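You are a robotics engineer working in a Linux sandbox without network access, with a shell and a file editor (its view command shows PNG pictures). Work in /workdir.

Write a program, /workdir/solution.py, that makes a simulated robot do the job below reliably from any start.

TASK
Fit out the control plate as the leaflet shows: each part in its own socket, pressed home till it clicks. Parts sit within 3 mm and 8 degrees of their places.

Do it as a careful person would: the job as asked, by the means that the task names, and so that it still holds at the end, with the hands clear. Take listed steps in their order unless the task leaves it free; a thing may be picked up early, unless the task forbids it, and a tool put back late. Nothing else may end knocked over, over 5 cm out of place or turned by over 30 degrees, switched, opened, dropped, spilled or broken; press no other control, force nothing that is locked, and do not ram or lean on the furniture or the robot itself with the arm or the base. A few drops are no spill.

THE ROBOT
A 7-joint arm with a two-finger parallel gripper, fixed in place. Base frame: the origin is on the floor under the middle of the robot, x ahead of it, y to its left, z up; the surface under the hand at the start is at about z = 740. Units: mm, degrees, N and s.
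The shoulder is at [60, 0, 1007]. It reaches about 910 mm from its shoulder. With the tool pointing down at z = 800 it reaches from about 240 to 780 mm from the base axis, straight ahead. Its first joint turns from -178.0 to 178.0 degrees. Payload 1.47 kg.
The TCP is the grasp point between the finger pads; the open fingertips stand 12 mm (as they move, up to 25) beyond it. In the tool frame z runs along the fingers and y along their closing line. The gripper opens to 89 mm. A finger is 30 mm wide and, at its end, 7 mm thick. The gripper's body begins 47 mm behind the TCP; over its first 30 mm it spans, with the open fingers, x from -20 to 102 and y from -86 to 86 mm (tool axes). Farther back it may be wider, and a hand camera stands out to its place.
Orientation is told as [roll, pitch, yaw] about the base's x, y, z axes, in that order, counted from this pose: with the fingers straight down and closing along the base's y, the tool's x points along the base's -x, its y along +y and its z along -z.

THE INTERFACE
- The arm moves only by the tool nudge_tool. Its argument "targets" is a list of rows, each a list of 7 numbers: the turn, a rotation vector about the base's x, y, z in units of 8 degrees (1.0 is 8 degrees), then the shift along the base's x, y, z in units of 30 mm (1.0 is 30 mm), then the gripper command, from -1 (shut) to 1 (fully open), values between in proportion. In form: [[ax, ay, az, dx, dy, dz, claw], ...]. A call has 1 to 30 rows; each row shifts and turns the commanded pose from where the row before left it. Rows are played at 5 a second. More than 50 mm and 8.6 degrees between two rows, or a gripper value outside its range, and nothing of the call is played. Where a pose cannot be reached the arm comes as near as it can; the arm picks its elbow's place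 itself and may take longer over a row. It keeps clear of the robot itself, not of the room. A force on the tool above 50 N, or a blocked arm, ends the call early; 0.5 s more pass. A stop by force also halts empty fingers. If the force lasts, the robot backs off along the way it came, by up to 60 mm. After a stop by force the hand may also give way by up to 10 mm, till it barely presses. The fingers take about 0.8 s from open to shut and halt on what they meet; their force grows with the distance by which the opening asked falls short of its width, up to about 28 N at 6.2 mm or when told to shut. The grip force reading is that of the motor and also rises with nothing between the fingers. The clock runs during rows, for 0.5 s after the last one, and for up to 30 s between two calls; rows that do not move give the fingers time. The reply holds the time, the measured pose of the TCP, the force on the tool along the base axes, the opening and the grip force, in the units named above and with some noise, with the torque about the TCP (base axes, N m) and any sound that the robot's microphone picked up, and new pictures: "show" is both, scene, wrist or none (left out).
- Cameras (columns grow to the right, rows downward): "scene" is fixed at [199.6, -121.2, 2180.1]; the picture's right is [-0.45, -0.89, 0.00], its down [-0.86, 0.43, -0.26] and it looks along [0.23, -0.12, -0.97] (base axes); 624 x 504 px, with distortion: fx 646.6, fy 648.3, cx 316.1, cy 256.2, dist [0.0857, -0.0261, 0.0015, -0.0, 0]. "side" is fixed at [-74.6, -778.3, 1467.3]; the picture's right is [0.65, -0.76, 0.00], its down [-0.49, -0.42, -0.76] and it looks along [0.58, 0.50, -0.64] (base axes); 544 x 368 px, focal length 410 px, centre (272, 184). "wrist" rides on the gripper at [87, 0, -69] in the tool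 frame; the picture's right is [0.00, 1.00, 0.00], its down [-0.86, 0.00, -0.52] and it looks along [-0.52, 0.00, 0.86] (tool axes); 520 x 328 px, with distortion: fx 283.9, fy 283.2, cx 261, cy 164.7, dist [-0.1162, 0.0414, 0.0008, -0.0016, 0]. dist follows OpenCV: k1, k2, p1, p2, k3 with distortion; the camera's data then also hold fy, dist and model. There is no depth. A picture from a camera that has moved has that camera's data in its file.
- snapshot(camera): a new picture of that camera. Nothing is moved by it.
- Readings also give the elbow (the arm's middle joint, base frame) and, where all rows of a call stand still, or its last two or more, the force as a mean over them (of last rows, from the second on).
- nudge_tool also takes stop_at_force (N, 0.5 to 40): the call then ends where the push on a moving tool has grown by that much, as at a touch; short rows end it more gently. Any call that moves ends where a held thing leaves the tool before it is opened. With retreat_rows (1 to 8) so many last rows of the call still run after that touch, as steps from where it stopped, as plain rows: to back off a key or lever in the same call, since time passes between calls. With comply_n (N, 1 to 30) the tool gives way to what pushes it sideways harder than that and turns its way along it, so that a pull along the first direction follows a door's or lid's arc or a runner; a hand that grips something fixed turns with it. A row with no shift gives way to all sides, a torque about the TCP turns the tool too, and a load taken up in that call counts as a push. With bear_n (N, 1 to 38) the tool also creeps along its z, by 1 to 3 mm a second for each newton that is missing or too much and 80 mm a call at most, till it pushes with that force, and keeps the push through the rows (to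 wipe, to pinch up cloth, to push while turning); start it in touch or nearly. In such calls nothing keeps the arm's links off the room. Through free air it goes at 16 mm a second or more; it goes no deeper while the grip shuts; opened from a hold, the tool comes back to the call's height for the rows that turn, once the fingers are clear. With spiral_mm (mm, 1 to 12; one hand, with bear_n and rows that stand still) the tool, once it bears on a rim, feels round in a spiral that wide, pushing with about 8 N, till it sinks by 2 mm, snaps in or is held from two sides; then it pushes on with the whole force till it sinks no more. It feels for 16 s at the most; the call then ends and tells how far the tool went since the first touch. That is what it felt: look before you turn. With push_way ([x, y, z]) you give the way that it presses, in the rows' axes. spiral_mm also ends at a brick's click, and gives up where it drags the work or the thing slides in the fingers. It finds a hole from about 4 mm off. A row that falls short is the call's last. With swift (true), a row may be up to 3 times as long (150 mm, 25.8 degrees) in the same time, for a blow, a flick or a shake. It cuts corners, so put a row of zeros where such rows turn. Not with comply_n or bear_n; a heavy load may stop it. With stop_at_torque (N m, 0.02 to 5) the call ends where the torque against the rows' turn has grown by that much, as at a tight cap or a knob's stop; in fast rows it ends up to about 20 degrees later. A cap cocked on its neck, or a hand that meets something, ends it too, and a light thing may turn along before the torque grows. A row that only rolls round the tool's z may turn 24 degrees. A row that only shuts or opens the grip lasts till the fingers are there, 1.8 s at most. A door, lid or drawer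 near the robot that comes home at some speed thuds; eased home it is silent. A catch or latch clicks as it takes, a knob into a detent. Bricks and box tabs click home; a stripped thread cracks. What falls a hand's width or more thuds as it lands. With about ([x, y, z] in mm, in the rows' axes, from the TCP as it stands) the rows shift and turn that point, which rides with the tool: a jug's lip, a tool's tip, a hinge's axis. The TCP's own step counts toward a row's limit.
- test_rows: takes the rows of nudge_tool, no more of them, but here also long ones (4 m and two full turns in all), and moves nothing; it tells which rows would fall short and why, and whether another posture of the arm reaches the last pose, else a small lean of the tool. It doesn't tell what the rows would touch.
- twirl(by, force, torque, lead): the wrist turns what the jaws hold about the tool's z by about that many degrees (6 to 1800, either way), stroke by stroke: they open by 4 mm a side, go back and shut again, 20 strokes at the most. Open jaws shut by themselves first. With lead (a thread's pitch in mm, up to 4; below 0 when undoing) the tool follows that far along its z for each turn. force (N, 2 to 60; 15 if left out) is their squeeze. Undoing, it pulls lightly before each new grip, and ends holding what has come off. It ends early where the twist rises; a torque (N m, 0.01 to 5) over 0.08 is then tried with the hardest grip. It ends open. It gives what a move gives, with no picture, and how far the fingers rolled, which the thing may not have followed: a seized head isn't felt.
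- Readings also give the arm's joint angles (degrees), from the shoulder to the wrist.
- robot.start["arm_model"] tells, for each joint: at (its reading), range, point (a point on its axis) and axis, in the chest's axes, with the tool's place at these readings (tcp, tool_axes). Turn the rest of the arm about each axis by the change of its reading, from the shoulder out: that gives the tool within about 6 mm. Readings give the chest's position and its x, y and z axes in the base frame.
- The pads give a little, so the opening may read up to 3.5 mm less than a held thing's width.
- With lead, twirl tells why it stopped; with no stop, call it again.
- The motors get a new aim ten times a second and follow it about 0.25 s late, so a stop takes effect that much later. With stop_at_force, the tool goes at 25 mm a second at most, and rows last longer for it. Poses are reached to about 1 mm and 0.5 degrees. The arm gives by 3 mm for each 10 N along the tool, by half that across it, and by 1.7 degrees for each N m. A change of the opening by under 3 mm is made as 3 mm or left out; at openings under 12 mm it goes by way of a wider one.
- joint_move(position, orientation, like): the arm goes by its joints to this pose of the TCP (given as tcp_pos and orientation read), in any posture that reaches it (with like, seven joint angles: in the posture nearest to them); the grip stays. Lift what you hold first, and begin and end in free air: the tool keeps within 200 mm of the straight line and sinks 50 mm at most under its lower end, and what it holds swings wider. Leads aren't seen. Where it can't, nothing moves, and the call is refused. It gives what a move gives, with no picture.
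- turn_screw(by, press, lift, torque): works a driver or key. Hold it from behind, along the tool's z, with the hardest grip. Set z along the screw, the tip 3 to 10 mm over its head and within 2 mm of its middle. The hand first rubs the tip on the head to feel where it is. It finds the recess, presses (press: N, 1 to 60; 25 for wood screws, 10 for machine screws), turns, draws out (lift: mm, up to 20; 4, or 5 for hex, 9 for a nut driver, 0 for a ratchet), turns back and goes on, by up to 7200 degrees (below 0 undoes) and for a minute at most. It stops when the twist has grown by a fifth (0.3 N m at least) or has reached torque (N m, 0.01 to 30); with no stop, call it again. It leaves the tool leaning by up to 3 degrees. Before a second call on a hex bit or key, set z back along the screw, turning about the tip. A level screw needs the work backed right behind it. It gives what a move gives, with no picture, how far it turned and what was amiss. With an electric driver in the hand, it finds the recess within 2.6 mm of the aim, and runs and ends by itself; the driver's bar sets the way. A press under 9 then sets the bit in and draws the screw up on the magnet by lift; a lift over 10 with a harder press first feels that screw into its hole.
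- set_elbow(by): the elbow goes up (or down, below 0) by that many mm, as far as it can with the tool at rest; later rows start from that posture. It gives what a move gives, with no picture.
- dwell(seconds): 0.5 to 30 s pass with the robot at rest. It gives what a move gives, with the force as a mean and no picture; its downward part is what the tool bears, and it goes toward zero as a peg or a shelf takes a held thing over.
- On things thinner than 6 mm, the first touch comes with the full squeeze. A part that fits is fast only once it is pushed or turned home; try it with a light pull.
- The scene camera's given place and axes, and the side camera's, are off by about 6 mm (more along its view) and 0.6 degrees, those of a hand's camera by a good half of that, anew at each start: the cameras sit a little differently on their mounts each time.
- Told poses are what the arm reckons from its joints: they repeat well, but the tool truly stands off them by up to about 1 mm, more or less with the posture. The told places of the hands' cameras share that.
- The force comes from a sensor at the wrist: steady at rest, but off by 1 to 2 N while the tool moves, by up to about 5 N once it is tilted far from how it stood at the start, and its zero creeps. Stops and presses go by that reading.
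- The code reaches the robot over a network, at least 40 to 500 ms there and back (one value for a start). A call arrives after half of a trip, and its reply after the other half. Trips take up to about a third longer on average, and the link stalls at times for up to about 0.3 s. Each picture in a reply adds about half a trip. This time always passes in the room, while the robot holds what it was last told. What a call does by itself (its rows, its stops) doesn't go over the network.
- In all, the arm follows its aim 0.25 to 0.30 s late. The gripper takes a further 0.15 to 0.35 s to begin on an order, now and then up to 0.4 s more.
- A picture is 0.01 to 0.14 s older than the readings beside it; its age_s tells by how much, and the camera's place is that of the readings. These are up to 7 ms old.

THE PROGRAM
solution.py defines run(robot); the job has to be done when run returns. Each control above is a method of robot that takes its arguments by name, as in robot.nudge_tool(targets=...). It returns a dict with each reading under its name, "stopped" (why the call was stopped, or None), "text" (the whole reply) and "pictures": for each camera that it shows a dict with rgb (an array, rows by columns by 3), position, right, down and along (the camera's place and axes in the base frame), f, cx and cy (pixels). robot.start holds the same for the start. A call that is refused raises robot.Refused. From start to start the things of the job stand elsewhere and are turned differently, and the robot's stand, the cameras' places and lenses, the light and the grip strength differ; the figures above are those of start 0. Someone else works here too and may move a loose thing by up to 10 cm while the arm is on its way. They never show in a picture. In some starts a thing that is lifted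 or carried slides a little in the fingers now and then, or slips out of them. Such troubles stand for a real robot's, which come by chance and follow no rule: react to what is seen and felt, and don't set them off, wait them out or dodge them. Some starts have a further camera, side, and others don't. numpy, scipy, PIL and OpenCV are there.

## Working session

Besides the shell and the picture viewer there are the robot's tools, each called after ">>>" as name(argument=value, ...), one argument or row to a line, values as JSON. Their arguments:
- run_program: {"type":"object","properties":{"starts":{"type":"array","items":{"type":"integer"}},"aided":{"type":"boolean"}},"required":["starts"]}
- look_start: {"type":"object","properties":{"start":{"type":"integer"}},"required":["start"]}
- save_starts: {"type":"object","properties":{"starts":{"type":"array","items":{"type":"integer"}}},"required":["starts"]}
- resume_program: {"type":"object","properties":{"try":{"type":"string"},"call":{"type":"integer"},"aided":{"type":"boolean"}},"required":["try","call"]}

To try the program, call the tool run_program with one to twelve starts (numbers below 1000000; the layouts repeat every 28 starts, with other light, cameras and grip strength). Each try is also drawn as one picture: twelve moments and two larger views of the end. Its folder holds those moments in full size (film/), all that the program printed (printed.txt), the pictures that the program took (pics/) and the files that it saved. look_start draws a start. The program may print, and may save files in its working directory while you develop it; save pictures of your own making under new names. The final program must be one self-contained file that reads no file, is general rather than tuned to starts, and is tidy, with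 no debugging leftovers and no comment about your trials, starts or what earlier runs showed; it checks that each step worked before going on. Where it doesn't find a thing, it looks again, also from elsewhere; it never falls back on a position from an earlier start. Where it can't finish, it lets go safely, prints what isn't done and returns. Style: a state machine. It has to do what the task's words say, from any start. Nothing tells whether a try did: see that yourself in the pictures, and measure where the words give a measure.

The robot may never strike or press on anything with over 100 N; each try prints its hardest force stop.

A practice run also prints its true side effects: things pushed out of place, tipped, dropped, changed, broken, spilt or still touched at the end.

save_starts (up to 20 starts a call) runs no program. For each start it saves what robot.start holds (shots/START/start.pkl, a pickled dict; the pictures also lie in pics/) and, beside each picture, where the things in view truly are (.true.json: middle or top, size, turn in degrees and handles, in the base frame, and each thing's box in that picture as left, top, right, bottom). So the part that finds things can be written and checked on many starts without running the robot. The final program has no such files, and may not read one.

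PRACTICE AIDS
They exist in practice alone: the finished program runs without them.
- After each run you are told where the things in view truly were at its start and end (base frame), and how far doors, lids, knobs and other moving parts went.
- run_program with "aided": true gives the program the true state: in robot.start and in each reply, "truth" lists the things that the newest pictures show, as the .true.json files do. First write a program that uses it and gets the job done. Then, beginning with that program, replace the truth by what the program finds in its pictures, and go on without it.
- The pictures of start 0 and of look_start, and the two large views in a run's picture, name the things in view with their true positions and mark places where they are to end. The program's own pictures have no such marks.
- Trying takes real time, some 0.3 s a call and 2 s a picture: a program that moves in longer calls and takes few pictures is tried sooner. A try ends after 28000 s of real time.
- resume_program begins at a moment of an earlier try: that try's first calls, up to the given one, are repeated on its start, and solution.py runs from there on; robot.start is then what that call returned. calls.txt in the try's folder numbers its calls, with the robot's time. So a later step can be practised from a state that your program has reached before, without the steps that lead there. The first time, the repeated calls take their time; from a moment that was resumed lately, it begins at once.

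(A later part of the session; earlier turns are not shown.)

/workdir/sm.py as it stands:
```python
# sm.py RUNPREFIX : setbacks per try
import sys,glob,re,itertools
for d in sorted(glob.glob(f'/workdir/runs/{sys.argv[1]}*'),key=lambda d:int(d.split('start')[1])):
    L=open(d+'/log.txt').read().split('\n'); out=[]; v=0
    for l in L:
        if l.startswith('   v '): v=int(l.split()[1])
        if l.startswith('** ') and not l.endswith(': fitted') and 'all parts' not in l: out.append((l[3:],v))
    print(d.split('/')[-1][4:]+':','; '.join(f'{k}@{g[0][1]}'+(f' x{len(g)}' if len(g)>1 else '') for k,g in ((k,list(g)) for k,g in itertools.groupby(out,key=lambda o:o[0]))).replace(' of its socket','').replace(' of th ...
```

```bash
cd /workdir; python3 sm.py 025 2>&1 | tail -60; grep -l Traceback runs/025*/log.txt
```

```text
start120:  | presses 0
start121: green lens: not gripped as meant@85 | presses 0
start122:  | presses 0
start123: brown plug: stayed on the rim@54; white plug: stayed on the rim@61 | presses 0
start124:  | presses 0
start130: control box: has moved@16; control box: not where it was@17; control box: not found@19 | presses 0
start134: control box: has moved@16; flame card: stayed on the rim@24 | presses 0
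start135: orange relay: not gripped as meant@25; fuse 1: slipped out@70; fuse 2: stayed on the rim@78 | presses 0
start137: yellow relay: no room for the hand@38; yellow relay: slid@39; fuse 1: stayed on the rim@64 | presses 0
start138: flame card: stayed on the rim@22; orange relay: slid@29; yellow relay: slipped out@45; fuse 2: slipped out@76 x2; fuse cover: has moved@86; timer knob: slipped out@104; timer knob: slid@112 x2; timer knob: no room for the hand@114; timer knob: no way to its place@118; timer knob: no room for the hand@119; timer knob: slid@128; timer knob: was set down once more@129 | presses 0
start142: orange relay: no way to its place@25; brown plug: stayed on the rim@56 x2; fuse 1: stayed on the rim@68; fuse 2: stayed on the rim@73 | presses 0
start147: flame card: slipped out@21; brown plug: stayed on the rim@65; white plug: stayed on the rim@72; fuse 1: stayed on the rim@77; fuse 2: stayed on the rim@82 | presses 0
```

```bash
cd /workdir; ls; ls runs | tail -15; cat build.py; cat lg.sh; cat sm.py
```

```text
__pycache__
build.py
calib0.py
cd1.py
cd2.py
cd3.py
chk_strips.py
cl.py
col0.py
col1.py
cr3.py
cr4.py
crop2.py
crops.py
dv.py
ed.py
fu1.py
fu2.py
fx1.py
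fx2.py
fx3.py
fx4.py
kn.py
kn2.py
kn3.py
kn4.py
kn5.py
kn6.py
kn7.py
lay.py
lay2.py
lg.sh
lib.py
log.txt
mcard.py
meas.py
mfuse.py
mont.py
mount15.npy
mparts.py
mplate.py
ortho.py
pics
plate15.pkl
runs
shots
sm.py
solution.py
src
src_v1
src_v2
src_v3
start0
sv.py
synth.py
t.py
tfit.py
th.py
th2.py
th3.py
th4.py
th5.py
th6.py
th7.py
tl2.py
tl3.py
tloc.py
topv.py
tp2.py
tplan.py
tsurvey.py
tsv2.py
x1.py
x10.py
x2.py
x3.py
x4.py
x5.py
x6.py
x7.py
x8.py
x9.py
x_common.py
x_truth.py
023_start118
023_start119
024_start0
025_start120
025_start121
025_start122
025_start123
025_start124
025_start130
025_start134
025_start135
025_start137
025_start138
025_start142
025_start147
"""build.py [final|lib|X.py]: src -> solution.py (dev: keeps #dbg lines and src/dev_*.py; final: strips them)"""
import sys,glob,re
mode=sys.argv[1] if len(sys.argv)>1 else 'dev'
mods=sorted(glob.glob('/workdir/src/[a-z]_*.py'))
txt='\n\n'.join(open(m).read().strip('\n')+'\n' for m in mods)
open('/workdir/lib.py','w').write(txt)
if mode=='final':
    txt=''.join(l for l in txt.splitlines(True) if not l.rstrip().endswith('#dbg')).replace(' as refusal:',':')
    txt=re.sub(r'\n{4,}','\n\n\n',txt)
elif mode.endswith('.py'):
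    for f in sys.argv[1:]: txt+='\n\n'+open(f).read()
if mode!='lib': open('/workdir/solution.py','w').write(txt)
#!/bin/bash
# lg.sh RUN pattern before after [nth]
grep -n -- "$2" runs/$1/log.txt | sed -n "${5:-1}p" | cut -d: -f1 | { read n; sed -n "$((n>$3?n-$3:1)),$((n+$4))p" runs/$1/log.txt | cut -c1-170; }
# sm.py RUNPREFIX : setbacks per try
import sys,glob,re,itertools
for d in sorted(glob.glob(f'/workdir/runs/{sys.argv[1]}*'),key=lambda d:int(d.split('start')[1])):
    L=open(d+'/log.txt').read().split('\n'); out=[]; v=0
    for l in L:
        if l.startswith('   v '): v=int(l.split()[1])
        if l.startswith('** ') and not l.endswith(': fitted') and 'all parts' not in l: out.append((l[3:],v))
    print(d.split('/')[-1][4:]+':','; '.join(f'{k}@{g[0][1]}'+(f' x{len(g)}' if len(g)>1 else '') for k,g in ((k,list(g)) for k,g in itertools.groupby(out,key=lambda o:o[0]))).replace(' of its socket','').replace(' of the fingers','').replace(' in the fingers',''), '| presses',sum(' PRESS ' in l for l in L))
```

```bash
cd /workdir; cp -r src src_v4; python3 build.py final; python3 -m py_compile solution.py && echo ok; wc -l solution.py; grep -n -E "dbg|pickle|truth|open\(|import " solution.py; awk 'length>120' solution.py | wc -l; sed -n 1,700p solution.py
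```

```text
ok
2485 solution.py
9:import enum
10:import functools
11:import itertools
12:from dataclasses import dataclass, field
14:import cv2
15:import numpy as np
16:from scipy.ndimage import gaussian_filter1d
17:from scipy.optimize import linear_sum_assignment
18:from scipy.spatial import ConvexHull
19:from scipy.spatial.distance import cdist
20:from scipy.spatial.transform import Rotation
0
"""Fits out the control plate as the leaflet shows, each part in its own socket.

The program surveys the bench, measures the plate, and then takes the parts in the leaflet's order.
It finds each by fitting a solid model to the pictures, stands it upright or fetches it nearer if
need be, pushes it into its socket till it clicks, and looks whether it is home. `Job` is the state
machine that does this. Lengths are in mm, angles in degrees and forces in N; a pose is a 4 x 4 matrix.
"""

import enum
import functools
import itertools
from dataclasses import dataclass, field

import cv2
import numpy as np
from scipy.ndimage import gaussian_filter1d
from scipy.optimize import linear_sum_assignment
from scipy.spatial import ConvexHull
from scipy.spatial.distance import cdist
from scipy.spatial.transform import Rotation


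# ------------------------------------------------------------------ poses

X, Y, Z = np.eye(3)
TOOL_DOWN = np.diag([-1.0, 1.0, -1.0])
NOMINAL_BENCH = 740.0


def unit(v):
    v = np.asarray(v, float)
    return v / np.maximum(np.linalg.norm(v, axis=-1, keepdims=True), 1e-12)


def wrap(angle, period=360.0):
    return (angle + period / 2) % period - period / 2


def turn(axis, degrees):
    """The rotation matrix about a unit axis."""
    return cv2.Rodrigues(np.asarray(axis, float) * np.radians(degrees))[0]


def turn_vector(rotation):
    """A rotation matrix as a rotation vector in degrees."""
    return np.degrees(Rotation.from_matrix(rotation).as_rotvec())


def pose(position=(0, 0, 0), rotation=None):
    t = np.eye(4)
    t[:3, 3] = position
    if rotation is not None:
        t[:3, :3] = rotation
    return t


def flat_pose(x, y, z, yaw):
    return pose((x, y, z), turn(Z, yaw))


def inverse(t):
    return pose(-t[:3, :3].T @ t[:3, 3], t[:3, :3].T)


def apply(t, points):
    return np.asarray(points, float) @ t[:3, :3].T + t[:3, 3]


def shifted(t, by):
    return pose(t[:3, 3] + by, t[:3, :3])


def heading(v):
    return np.degrees(np.arctan2(v[1], v[0]))


def direction(degrees):
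    return np.array([np.cos(np.radians(degrees)), np.sin(np.radians(degrees)), 0.0])


def angle_between(a, b):
    return np.degrees(np.arccos(np.clip(unit(a) @ unit(b), -1, 1)))


def twist(v):
    """The pose for a small motion: a shift in mm, then a rotation vector in radians."""
    return pose(v[:3], cv2.Rodrigues(np.asarray(v[3:6], float))[0])


def gap(a, b):
    """How far two poses are apart, in mm and in degrees."""
    return np.linalg.norm(a[:3, 3] - b[:3, 3]), np.linalg.norm(turn_vector(a[:3, :3] @ b[:3, :3].T))


def among(at, poses, mm, degrees):
    """Whether a pose is about the same as one of the others."""
    return any(np.less(gap(at, other), (mm, degrees)).all() for other in poses)


def hand_pose(position, facing, lean=0.0):
    """The tool pointing down with its camera side towards the heading `facing`;
    a positive lean lifts the camera side."""
    x = direction(facing)
    rotation = np.column_stack([x, np.cross(-Z, x), -Z])
    return pose(position, rotation @ turn(Y, lean))


# ------------------------------------------------------------------ the arm

LONGEST_HOP = np.array([60, 35, 35, 40, 45, 35, 360])


class Kinematics:
    """Forward and inverse kinematics from the arm model that the robot tells."""

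    def __init__(self, start):
        model = start["arm_model"]
        self.limits = np.array(model["range"], float)
        points = np.array(model["point"], float) + start["chest position"]
        axes = unit(model["axis"])
        tool = pose(np.array(model["tcp"]) + start["chest position"], np.array(model["tool_axes"]).T)
        tool[:3, :3] = Rotation.from_matrix(tool[:3, :3]).as_matrix()
        for j, at in enumerate(model["at"]):
            back = pose(points[j]) @ pose(rotation=turn(axes[j], -at)) @ pose(-points[j])
            points[j + 1:] = apply(back, points[j + 1:])
            axes[j + 1:] = axes[j + 1:] @ back[:3, :3].T
            tool = back @ tool
        self.points, self.axes, self.tool = points, axes, tool
        self.shoulder = points[0]

    def forward(self, joints):
        """The tool's pose, and a point on each joint's axis with that axis."""
        rotation, shift = np.eye(3), np.zeros(3)
        points, axes = np.empty((7, 3)), np.empty((7, 3))
        for j in range(7):
            points[j] = rotation @ self.points[j] + shift
            axes[j] = rotation @ self.axes[j]
            rotation = rotation @ turn(self.axes[j], joints[j])
            shift = points[j] - rotation @ self.points[j]
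        return pose(shift, rotation) @ self.tool, points, axes

    def solve(self, target, margin=4.0):
        """Joint angles for a pose with the elbow up, or None where it is out of reach.
        They keep a margin to their stops, but with the tool straight down the elbow may fold fully."""
        ax, ay, az = target[:3, :3].T
        wrist = target[:3, 3] - self.shoulder - az * (self.tool[2, 3] - self.points[5, 2])
        offset = self.points[5, 0] - self.points[6, 0]
        upper, fore = self.points[3] - self.points[1], self.points[5] - self.points[3]
        a, b = np.hypot(upper[0], upper[2]), np.hypot(fore[0], fore[2])

        def posture(q7):
            c, s = np.cos(q7)[:, None], np.sin(q7)[:, None]
            sixth = -(c * ay + s * ax)
            centre = wrist - offset * (c * ax - s * ay)
            span = np.linalg.norm(centre, axis=1)
            rise = np.arctan2(np.hypot(centre[:, 0], centre[:, 1]), centre[:, 2])
            lift = np.arccos(np.clip((a * a + span ** 2 - b * b) / (2 * a * span), -1, 1))
            drop = np.arccos(np.clip((b * b + span ** 2 - a * a) / (2 * b * span), -1, 1))
            q1 = np.arctan2(centre[:, 1], centre[:, 0])
            q2 = rise - lift - np.arctan2(upper[0], upper[2])
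            pitch = rise + drop - np.arctan2(fore[0], fore[2])
            along = np.column_stack([np.sin(pitch) * np.cos(q1), np.sin(pitch) * np.sin(q1), np.cos(pitch)])
            return (along * sixth).sum(1), span, q1, q2, pitch, sixth, along

        grid = np.radians(np.arange(-180.0, 181.0, 3.0))
        miss = posture(grid)[0]
        k = np.flatnonzero(miss[:-1] * miss[1:] <= 0)
        q7 = grid[k] + (grid[k + 1] - grid[k]) * miss[k] / (miss[k] - miss[k + 1] + 1e-12)
        _, span, q1, q2, pitch, sixth, along = posture(q7)
        side = np.column_stack([-np.sin(q1), np.cos(q1), 0 * q1])
        q5 = np.arctan2((np.cross(side, sixth) * along).sum(1), (side * sixth).sum(1))
        q6 = np.arctan2((np.cross(along, az) * sixth).sum(1), along @ az)
        joints = np.degrees(np.column_stack([q1, q2, 0 * q1, pitch - q2, q5, q6, q7]))
        slack = np.where((np.arange(7) == 3) & (az[2] < -0.999), 1.0, margin)
        good = ((joints > self.limits[:, 0] + slack) & (joints < self.limits[:, 1] - slack)).all(1)
        good &= (span < a + b - margin) & (np.abs(joints[:, 4]) < 100)
        if not good.any():
            return None
        return joints[good][np.argmin(np.abs(joints[good, 4]))]


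class Arm:
    """The robot's moves and its newest readings."""

    def __init__(self, robot):
        self.robot, self.kinematics = robot, Kinematics(robot.start)
        self.claw, self.clicks = 1.0, 0
        self.read(robot.start)

    def read(self, reply):
        rotation = Rotation.from_euler("xyz", reply["orientation"], degrees=True).as_matrix()
        self.tool = pose(reply["tcp_pos"], rotation @ TOOL_DOWN)
        self.joints, self.opening = np.array(reply["joint angles"], float), reply["opening"]
        self.force, self.stopped = np.array(reply["ft_force"], float), reply.get("stopped")
        self.pictures = reply.get("pictures") or {}
        self.clicks += any(sound in str(reply.get("heard")) for sound in ("snap", "click"))

    def rows(self, goal, step=40.0, start=None):
        """The rows that lead straight to a pose."""
        start = self.tool if start is None else start
        spin, shift = turn_vector(goal[:3, :3] @ start[:3, :3].T), goal[:3, 3] - start[:3, 3]
        count = int(max(1, np.ceil(np.linalg.norm(shift) / step), np.ceil(np.linalg.norm(spin) / 6)))
        return [[*(spin / count / 8), *(shift / count / 30), self.claw]] * count

    def still(self, count):
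        return [[0, 0, 0, 0, 0, 0, self.claw]] * count

    def play(self, rows, **options):
        """Plays rows; tells whether they ran to their end."""
        for k in range(0, len(rows), 30):
            self.read(self.robot.nudge_tool(targets=np.array(rows[k:k + 30], float).tolist(), **options))
            if self.stopped:
                return False
        return True

    def move(self, goal, step=40.0, **options):
        return self.play(self.rows(goal, step) + self.still(1), **options)

    def rise(self, height, step=12.0):
        return self.move(shifted(self.tool, Z * height), step)

    def feel(self, goal, step, force):
        """Moves till the force has grown by so much; tells whether that happened on the way."""
        return not self.play(self.rows(goal, step), stop_at_force=force)

    def ease(self):
        """Takes a downward push back."""
        self.play(self.still(2))
        for _ in range(3):
            if self.force[2] > 4:
                self.rise(0.3 * self.force[2], 3)

    def settle(self, goal, within):
        """Works the joints' friction out of a pose."""
        for _ in range(4):
            off = (goal[:3, 3] - self.tool[:3, 3]) * (1, 1, 0.4)
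            if np.linalg.norm(off) < within and gap(self.tool, goal)[1] < 0.6:
                return
            self.play(self.rows(goal) + self.still(2))

    def aim_fingers(self, opening):
        """Sets the opening that the next rows ask for."""
        self.claw = float(np.clip(2 * opening / FULL_OPENING - 1, -1, 1))

    def grip(self, opening):
        self.aim_fingers(opening)
        self.play(self.still(3))

    def swing(self, postures):
        """Passes from the first posture to the last with all joints in step, by hops too short
        to stray; tells whether it got there."""
        stops = postures[:1]
        for joints in postures[1:]:
            stops.extend(np.linspace(stops[-1], joints, int((np.abs(joints - stops[-1]) / LONGEST_HOP).max()) + 2)[1:])
        return all(itertools.starmap(self.hop, itertools.pairwise(stops)))

    def hop(self, start, end):
        """Goes from one posture to the next. Where the arm has picked another posture for itself,
        or will not go by its joints, the tool still takes the same way."""
        def way_from(joints):
            count = int(np.abs(end - start).max() / 5) + 4
            return [self.kinematics.forward(q)[0] for q in np.linspace(joints, end, count)[1:]]

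        def strays():
            return any(max(gap(a, b)) > 7 for a, b in zip(way, way_from(self.joints)))

        way = way_from(start)
        for _ in range(4):
            if strays() and abs(self.joints[2]) > 10:
                self.read(self.robot.set_elbow(by=300))
        if strays() or not self.joint_move(way[-1], end):
            rows = [row for a, b in itertools.pairwise([self.tool, *way]) for row in self.rows(b, 20, a)]
            self.play(rows + self.still(1))
        return not self.stopped and gap(self.tool, way[-1])[0] < 10

    def joint_move(self, goal, like):
        angles = Rotation.from_matrix(goal[:3, :3] @ TOOL_DOWN).as_euler("xyz", degrees=True)
        try:
            self.read(self.robot.joint_move(position=goal[:3, 3].tolist(), orientation=angles.tolist(),
                                            like=like.tolist()))
        except self.robot.Refused:
            return False
        return True


# ------------------------------------------------------------------ the hand's shape and clearance

FULL_OPENING = 88.8
FINGER_HALF_WIDTH = 15.0
CAMERA_PLACE = np.array([87.0, 0.0, -69.0])
CAMERA_TILT = 31.15
FAR = 30.0
BODY_MARGIN = 4.0


def tip_reach(opening):
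    """How far the fingertips stand beyond the TCP; they swing on links of 55 mm."""
    return np.sqrt(55.0 ** 2 - (opening / 2 - 8.93) ** 2) - 30.04


def shell(low, high, step):
    """Points on the surface of a box."""
    axes = [np.linspace(a, b, max(2, int(np.ceil((b - a) / step)) + 1)) for a, b in zip(low, high)]
    grid = np.stack(np.meshgrid(*axes), -1).reshape(-1, 3)
    return grid[(np.isclose(grid, low) | np.isclose(grid, high)).any(1)]


def hand_body():
    housing = shell((-1, -50, -150), (1, 50, -47), 14)
    housing = np.vstack([housing, housing * (0.5, 1, 1)])
    housing[:, 0] *= np.interp(housing[:, 2], (-150, -47), (37, 21))
    camera = shell((-14, -14, -25), (14, 14, 1), 10) @ turn(Y, -CAMERA_TILT).T + CAMERA_PLACE
    bracket = np.linspace((33, 0, -118), (78, 0, -88), 5)
    ring = np.array([40 * direction(a) - z * Z for a in range(0, 360, 30) for z in (165, 195, 225, 255, 285)])
    socket = shell((-10, 38, -175), (10, 53, -155), 20)
    return np.vstack([housing, camera, bracket, ring, socket, shell((-58, -18, -120), (-33, 18, -81), 12)])


HAND_BODY = hand_body()
BALL = unit(shell((-1, -1, -1), (1, 1, 1), 0.7))


@functools.cache
def finger_points(opening):
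    tip, y = tip_reach(opening), opening / 2
    knuckle = np.array([0, y + 14, tip - 45])
    elbow = np.array([0, 58 + 0.33 * opening, -40 - 0.33 * opening])
    one = np.vstack([shell((-15, y, tip - 45), (15, y + 7, tip), 5),
                     shell((-7, y + 7, tip - 45), (7, y + 14, tip - 11), 7),
                     *[np.linspace(knuckle, elbow, 5) + (x, 4, 3) for x in (-14, 14)]])
    return np.vstack([one, one * (1, -1, 1)])


class Obstacles:
    """Boxes, each given as (pose, half sizes), that stand on the bench."""

    def __init__(self, boxes, bench):
        self.bench = bench
        self.poses, self.halves = (np.array(v) for v in zip(*boxes))
        reach = (np.abs(self.poses[:, :3, :3]) @ self.halves[:, :, None])[..., 0] + FAR
        self.low, self.high = self.poses[:, :3, 3] - reach, self.poses[:, :3, 3] + reach

    def distance(self, points):
        """How near the points come to a box, up to FAR."""
        near = np.flatnonzero((self.low < points.max(0)).all(1) & (self.high > points.min(0)).all(1))
        i, k = np.nonzero(((points[:, None] > self.low[near]) & (points[:, None] < self.high[near])).all(2))
        poses = self.poses[near[k]]
        over = np.abs(np.einsum("pi,pij->pj", points[i] - poses[:, :3, 3], poses[:, :3, :3])) - self.halves[near[k]]
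        return (np.linalg.norm(np.maximum(over, 0), axis=1) + np.minimum(over.max(1), 0)).min(initial=FAR)

    def beside(self, points):
        """For each point, how far it is from the nearest box."""
< truncated lines 367-426 >
...el * darkest + 15) - seen[..., 0], seen[..., 0] - np.log(level * brightest + 15))
    misfit += (np.maximum(beyond, 0) / (0.08 + 12 / (level + 10))) ** 2
    return 1 / (1 + (misfit / 3) ** 2)


def bench_likeness(seen):
    misfit = ((seen[..., 1:3] - PAINT_TONES[0, 1:]) ** 2).sum(-1) / 0.05 ** 2
    level = seen[..., 0] - PAINT_TONES[0, 0]
    misfit += (np.maximum(level - 0.1, 0) / 0.08) ** 2 + (np.minimum(level + 0.7, 0) / 0.15) ** 2
    return 1 / (1 + (misfit / 3) ** 2)


class View:
    """A picture with its camera. The hand's camera is placed from the tool's pose,
    and `mount` corrects that place. `bench` is the bench's colour in an earlier picture.
    `screens` are the models in front of what is sought, and `light` is how much of it the fingers may leave."""

    def __init__(self, picture, tool=None, mount=np.eye(4), bench=None):
        self.rgb = np.asarray(picture["rgb"])
        self.height, self.width = self.rgb.shape[:2]
        self.f = np.array([picture["f"], picture.get("fy") or picture["f"]], float)
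        self.centre = np.array([picture["cx"], picture["cy"]], float)
        self.dist = np.zeros(5) if picture.get("dist") is None else np.asarray(picture["dist"], float)
        axes = np.column_stack([picture["right"], picture["down"], picture["along"]])
        self.told = pose(picture["position"], Rotation.from_matrix(axes).as_matrix())
        self.tool = tool
        if tool is not None:
            self.told[:3, 3] = apply(tool, CAMERA_PLACE)
        self.pose = self.told @ mount
        smooth = cv2.GaussianBlur(self.rgb.astype(np.float32), (0, 0), 0.5)
        self.bench = self.bench_colour(smooth, bench)
        balanced = (smooth * (PAINT_RGB[0] / self.bench)).astype(np.float32)
        self.colour = balanced @ COLOUR_AXES.T
        glare = np.clip((smooth.min(2, keepdims=True) - 225) / 20, 0, 1)
        self.tone = tone(cv2.GaussianBlur(np.minimum(balanced, 250) * (1 - glare) + 245 * glare, (0, 0), 0.6))
        self.screens, self.light = [], 1.0

    def bench_colour(self, image, guess):
        colours = image[::3, ::3].reshape(-1, 3)
        if guess is None:
            ahead = self.project([(x, y, NOMINAL_BENCH) for x in range(280, 760, 8) for y in range(-500, 500, 8)])
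            colours = self.sample(ahead[self.inside(ahead)], image)
            cyan = -tone(colours)[:, 1:].sum(1)
            guess = np.median(colours[(cyan > np.percentile(cyan, 60)) & (cyan < np.percentile(cyan, 90))], axis=0)
        for _ in range(2):
            seen = tone(colours * (PAINT_RGB[0] / guess))
            alike = (np.abs(seen - PAINT_TONES[0]) < (0.5, 0.045, 0.045)).all(1)
            if alike.mean() > 0.06:
                guess = np.percentile(colours[alike], 58, axis=0)
        return guess

    def bend(self, n):
        k1, k2, p1, p2, k3 = self.dist
        x, y = n[..., 0], n[..., 1]
        r = np.minimum(x * x + y * y, 1.6)
        return np.stack([x * k + 2 * p1 * x * y + p2 * (r + 2 * x * x),
                         y * k + p1 * (r + 2 * y * y) + 2 * p2 * x * y], -1)

    def pixels(self, local):
        """Where points given in the camera's frame show."""
        return self.bend(local[..., :2] / np.maximum(local[..., 2:], 1.0)) * self.f + self.centre

    def project(self, points):
        return self.pixels(apply(inverse(self.pose), points))

    def rays(self, pixels):
        wanted = (np.asarray(pixels, float) - self.centre) / self.f
        n = wanted.copy()
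        for _ in range(7):
            n += wanted - self.bend(n)
        return unit(np.concatenate([n, np.ones_like(n[..., :1])], -1)) @ self.pose[:3, :3].T

    def on_plane(self, pixels, z):
        rays = self.rays(pixels)
        return self.pose[:3, 3] + rays * (z - self.pose[2, 3]) / np.minimum(rays[..., 2:], -1e-3)

    def inside(self, pixels, border=0):
        return ((pixels >= border) & (pixels <= np.array([self.width, self.height]) - 1 - border)).all(-1)

    def sample(self, pixels, image=None):
        image = self.colour if image is None else image
        p = np.asarray(pixels, np.float32)
        rows = p.reshape(len(p), -1, 2)
        out = cv2.remap(image, rows, None, cv2.INTER_LINEAR, borderMode=cv2.BORDER_REPLICATE)
        return out.reshape(p.shape[:-1] + image.shape[2:])


# ------------------------------------------------------------------ solid models and their fit to pictures

def block(x, y, z, bevel=0.0):
    """The corners of a box over three ranges, with bevelled edges."""
    low, high = np.array([x, y, z], float).T
    corners = np.array(list(itertools.product((-1, 1), repeat=3)))
    if not bevel:
        return (low + high) / 2 + corners * (high - low) / 2
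    return np.vstack([(low + high) / 2 + corners * ((high - low) / 2 - bevel * (1 - axis)) for axis in np.eye(3)])


def span(middle, size):
    return middle - size / 2, middle + size / 2


def lathe(x, y, profile, sides=24):
    """The corners of a round solid with an upright axis, from (radius, height) pairs."""
    a = np.arange(sides) * 2 * np.pi / sides
    return np.vstack([np.column_stack([x + r * np.cos(a), y + r * np.sin(a), z + 0 * a]) for r, z in profile])


def prism(outline, z):
    return np.array([(x, y, h) for h in z for x, y in outline], float)


def all_round(count):
    """Directions spread evenly over the sphere."""
    k = np.arange(count) + 0.5
    z, angle = 1 - 2 * k / count, 2.39996 * k
    return np.column_stack([np.sqrt(1 - z * z) * np.cos(angle), np.sqrt(1 - z * z) * np.sin(angle), z])


SIDES = all_round(600)


class Model:
    """A thing as a union of convex pieces, each given as (corners, paint)."""

    def __init__(self, pieces):
        self.pieces = pieces
        self.corners = np.vstack([p[0] for p in pieces])
        planes, paints, edges, self.first_face, base = [], [], [], [], 0
        for corners, paint in pieces:
            hull = ConvexHull(corners)
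            same = np.abs(hull.equations[:, None] - hull.equations[None]).max(2) < 1e-5
            kept, face = np.unique(same.argmax(1), return_inverse=True)
            face = face + len(planes)
            self.first_face.append(len(planes))
            planes.extend(hull.equations[kept])
            paints.extend([PAINTS.index(paint)] * len(kept))
            for i, (triangle, neighbours) in enumerate(zip(hull.simplices, hull.neighbors)):
                for k, j in enumerate(neighbours):
                    if face[i] < face[j]:
                        edges.append((*(np.delete(triangle, k) + base), face[i], face[j]))
            base += len(corners)
        self.planes, self.paints, self.edges = np.array(planes), np.array(paints), np.array(edges)
        self.first_face.append(len(planes))
        self.low, self.high = self.corners.min(0), self.corners.max(0)
        self.middle = (self.low + self.high) / 2
        self.balls = np.array([(*p[0].mean(0), np.linalg.norm(p[0] - p[0].mean(0), axis=1).max()) for p in pieces])
        self.hull = self.corners[ConvexHull(self.corners).vertices]

    def skin(self):
        """Points on the outer surface: their places, normals, paints and the areas they stand for.
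        A small white mark counts for more than its area."""
        random, found = np.random.default_rng(0), []
        hulls = [ConvexHull(corners) for corners, _ in self.pieces]
        total = sum(hull.area for hull in hulls)
        for hull, (corners, paint) in zip(hulls, self.pieces):
            area = hull.area * (5 if paint == "white" and hull.volume < 20 else 1)
            count = int(14 + 460 * area / total)
            a, b, c = corners[hull.simplices].transpose(1, 0, 2)
            areas = np.cumsum(np.linalg.norm(np.cross(b - a, c - a), axis=1))
            k = np.searchsorted(areas, (np.arange(count) + 0.5) / count * areas[-1])
            share = random.dirichlet(np.ones(3), count)
            points, normals = np.einsum("ij,jik->ik", share, [a[k], b[k], c[k]]), hull.equations[k, :3]
            probes = np.column_stack([points + 0.04 * normals, np.ones(count)])
            bare = np.all([(probes @ other.equations.T).max(1) > 0 for other in hulls], axis=0)
            traits = np.tile((PAINTS.index(paint), area / count), (count, 1))
            found.append(np.column_stack([points, normals, traits])[bare])
        found = np.vstack(found)
        return found[:, :3], found[:, 3:6], found[:, 6].astype(int), found[:, 7]

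    def in_sight(self):
        """For each of the SIDES, which points of the skin show from there."""
        rays = self.skin[0] - (self.middle + 300 * SIDES[:, None])
        return np.array([self.cast(np.eye(4), self.middle + 300 * side, unit(ray))[0] > np.linalg.norm(ray, axis=1) - 1
                         for side, ray in zip(SIDES, rays)])

    def box(self, at):
        return at @ pose(self.middle), (self.high - self.low) / 2

    def boxes(self, at):
        return [(at @ pose((c.min(0) + c.max(0)) / 2), np.ptp(c, axis=0) / 2)
                for c, _ in self.pieces if np.ptp(c, axis=0).min() > 1]

    def cast(self, at, origin, rays):
        """How far each ray goes till it meets the model at this pose, and which face it meets."""
        origin, rays = apply(inverse(at), origin), rays @ at[:3, :3]
        depth, face = np.full(len(rays), np.inf), np.full(len(rays), -1)
        to_balls = self.balls[:, :3] - origin
        near = (to_balls ** 2).sum(1)[:, None] - (to_balls @ rays.T) ** 2 < self.balls[:, 3:] ** 2
        heights = self.planes[:, :3] @ origin + self.planes[:, 3]
        for k in np.flatnonzero(near.any(1)):
            a, b = self.first_face[k:k + 2]
            chosen = np.flatnonzero(near[k])
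            slope = self.planes[a:b, :3] @ rays[chosen].T + 1e-12
            reach = -heights[a:b, None] / slope
            entries = np.where(slope < 0, reach, -np.inf)
            entry = entries.max(0)
            hit = (entry < np.where(slope > 0, reach, np.inf).min(0)) & (entry > 0) & (entry < depth[chosen])
            depth[chosen[hit]] = entry[hit]
            face[chosen[hit]] = a + entries[:, hit].argmax(0)
        return depth, face


def trace(view, things, pixels):
    """What the pixels show of the (model, pose) pairs: depth, which thing, paint and normal."""
    rays = view.rays(pixels)
    depth, which = np.full(len(rays), np.inf), np.full(len(rays), -1)
    paint, normal = np.zeros(len(rays), int), np.tile(Z, (len(rays), 1))
    for k, (model, at) in enumerate(things):
        d, face = model.cast(at, view.pose[:3, 3], rays)
        hit = d < depth
        depth[hit], which[hit], paint[hit] = d[hit], k, model.paints[face[hit]]
        normal[hit] = model.planes[face[hit], :3] @ at[:3, :3].T
    return depth, which, paint, normal


class Outline:
    """Points on a model's visible edges in a view, and the picture's edges across each of them."""

    def __init__(self, model, at, view, reach, spacing=2.5, around=()):
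        eye = apply(inverse(at), view.pose[:3, 3])
        facing = model.planes[:, :3] @ eye + model.planes[:, 3] > 0
        e = model.edges
        sharp = (model.planes[e[:, 2], :3] * model.planes[e[:, 3], :3]).sum(1) < 0.85
        e = e[(facing[e[:, 2]] != facing[e[:, 3]]) | (facing[e[:, 2]] & sharp)]
        a, b = model.corners[e[:, 0]], model.corners[e[:, 1]]
        lengths = np.linalg.norm(view.project(apply(at, a)) - view.project(apply(at, b)), axis=1).clip(0, 900)
        total = np.cumsum(lengths)
        marks = np.arange(spacing / 2, total[-1], spacing)
        k = np.searchsorted(total, marks)
        self.points = apply(at, b[k] + (a[k] - b[k]) * ((total[k] - marks) / lengths[k])[:, None])
        self.pixels = view.project(self.points)
        self.along = unit(view.project(self.points + 0.2 * unit(b - a)[k] @ at[:3, :3].T) - self.pixels)
        self.keep(view.inside(self.pixels, 4) & (apply(inverse(view.pose), self.points)[:, 2] > 20))
        if len(self.points):
            self.judge(model, at, view, around)
        if len(self.points):
            self.search(view, reach)

    def keep(self, chosen):
        for name, value in list(vars(self).items()):
            setattr(self, name, value[chosen])

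    def judge(self, model, at, view, around):
        """Keeps the points that are in sight and part two unlike surfaces."""
        self.across = self.along @ np.array([[0, 1.0], [-1, 0]])
        probes = self.pixels + np.array([0, -1.3, 1.3])[:, None, None] * self.across
        things = [(model, at), *view.screens, *around]
        depth, which, paint, normal = (v.reshape(3, len(self.points), *v.shape[1:])
                                       for v in trace(view, things, probes.reshape(-1, 2)))
        colour = PAINT_COLOURS[paint] * shade(paint, normal[..., 2])[..., None]
        distance = np.linalg.norm(self.points - view.pose[:3, 3], axis=1)
        crease = paint[1] == paint[2]
        unlike = ~crease | ((normal[1] * normal[2]).sum(1) < 0.85)
        hidden = (depth[0] < distance - 0.6) | ((which > 0) & (depth < distance - 3)).any(0)
        self.step = colour[2] - colour[1]
        contrast = np.linalg.norm(self.step, axis=1)
        self.trust = np.where(crease, 0.3, np.clip(contrast / 50, 0.5, 1))
        self.sureness = np.where(crease, 0.3, np.clip(contrast / 70, 0, 0.95)) * view.light
        self.keep(unlike & ~hidden & (which[1:] == 0).any(0))

    def search(self, view, reach):
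        """Finds the steps of colour along each point's normal: their places and strengths."""
        s = np.arange(-reach - 1, reach + 1.01, 0.5)
        line = self.pixels[:, None] + s[:, None] * self.across[:, None]
        profile = sum(view.sample(line + t * self.along[:, None]) for t in (-1, 0, 1)) / 3
        slope = profile[:, 2:] - profile[:, :-2]
        size = np.linalg.norm(slope, axis=2) + 1e-6
        agree = (slope @ unit(self.step)[:, :, None])[..., 0] / size
        left, mid, right = size[:, :-2], size[:, 1:-1], size[:, 2:]
        peak = (mid > left) & (mid >= right)
        self.places = s[2:-2] + 0.25 * (left - right) / np.minimum(left - 2 * mid + right, -1e-6) * peak
        strength = mid ** 2 / (mid ** 2 + 7.0 ** 2) * np.sqrt(mid / mid.max(1, keepdims=True))
        self.strengths = peak * strength * (1 - self.sureness[:, None] * np.clip(0.7 - agree[:, 1:-1], 0, 1))
        self.gradient = np.column_stack(
            [((view.project(self.points + 0.1 * axis) - self.pixels) * self.across).sum(1) for axis in np.eye(3)]) / 0.1

    def pull(self, moved, width):
        """For each point, moved by so many pixels: how far it is drawn on, and how firmly."""
        off = self.places - moved[:, None]
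        weights = self.strengths * np.exp(-0.5 * (off / width) ** 2)
        total = weights.sum(1)
        return (weights * off).sum(1) / (total + 1e-9), self.trust * total / (total + 0.15)

    def support(self, width=0.9):
        """For each point, how well the picture bears it out."""
```

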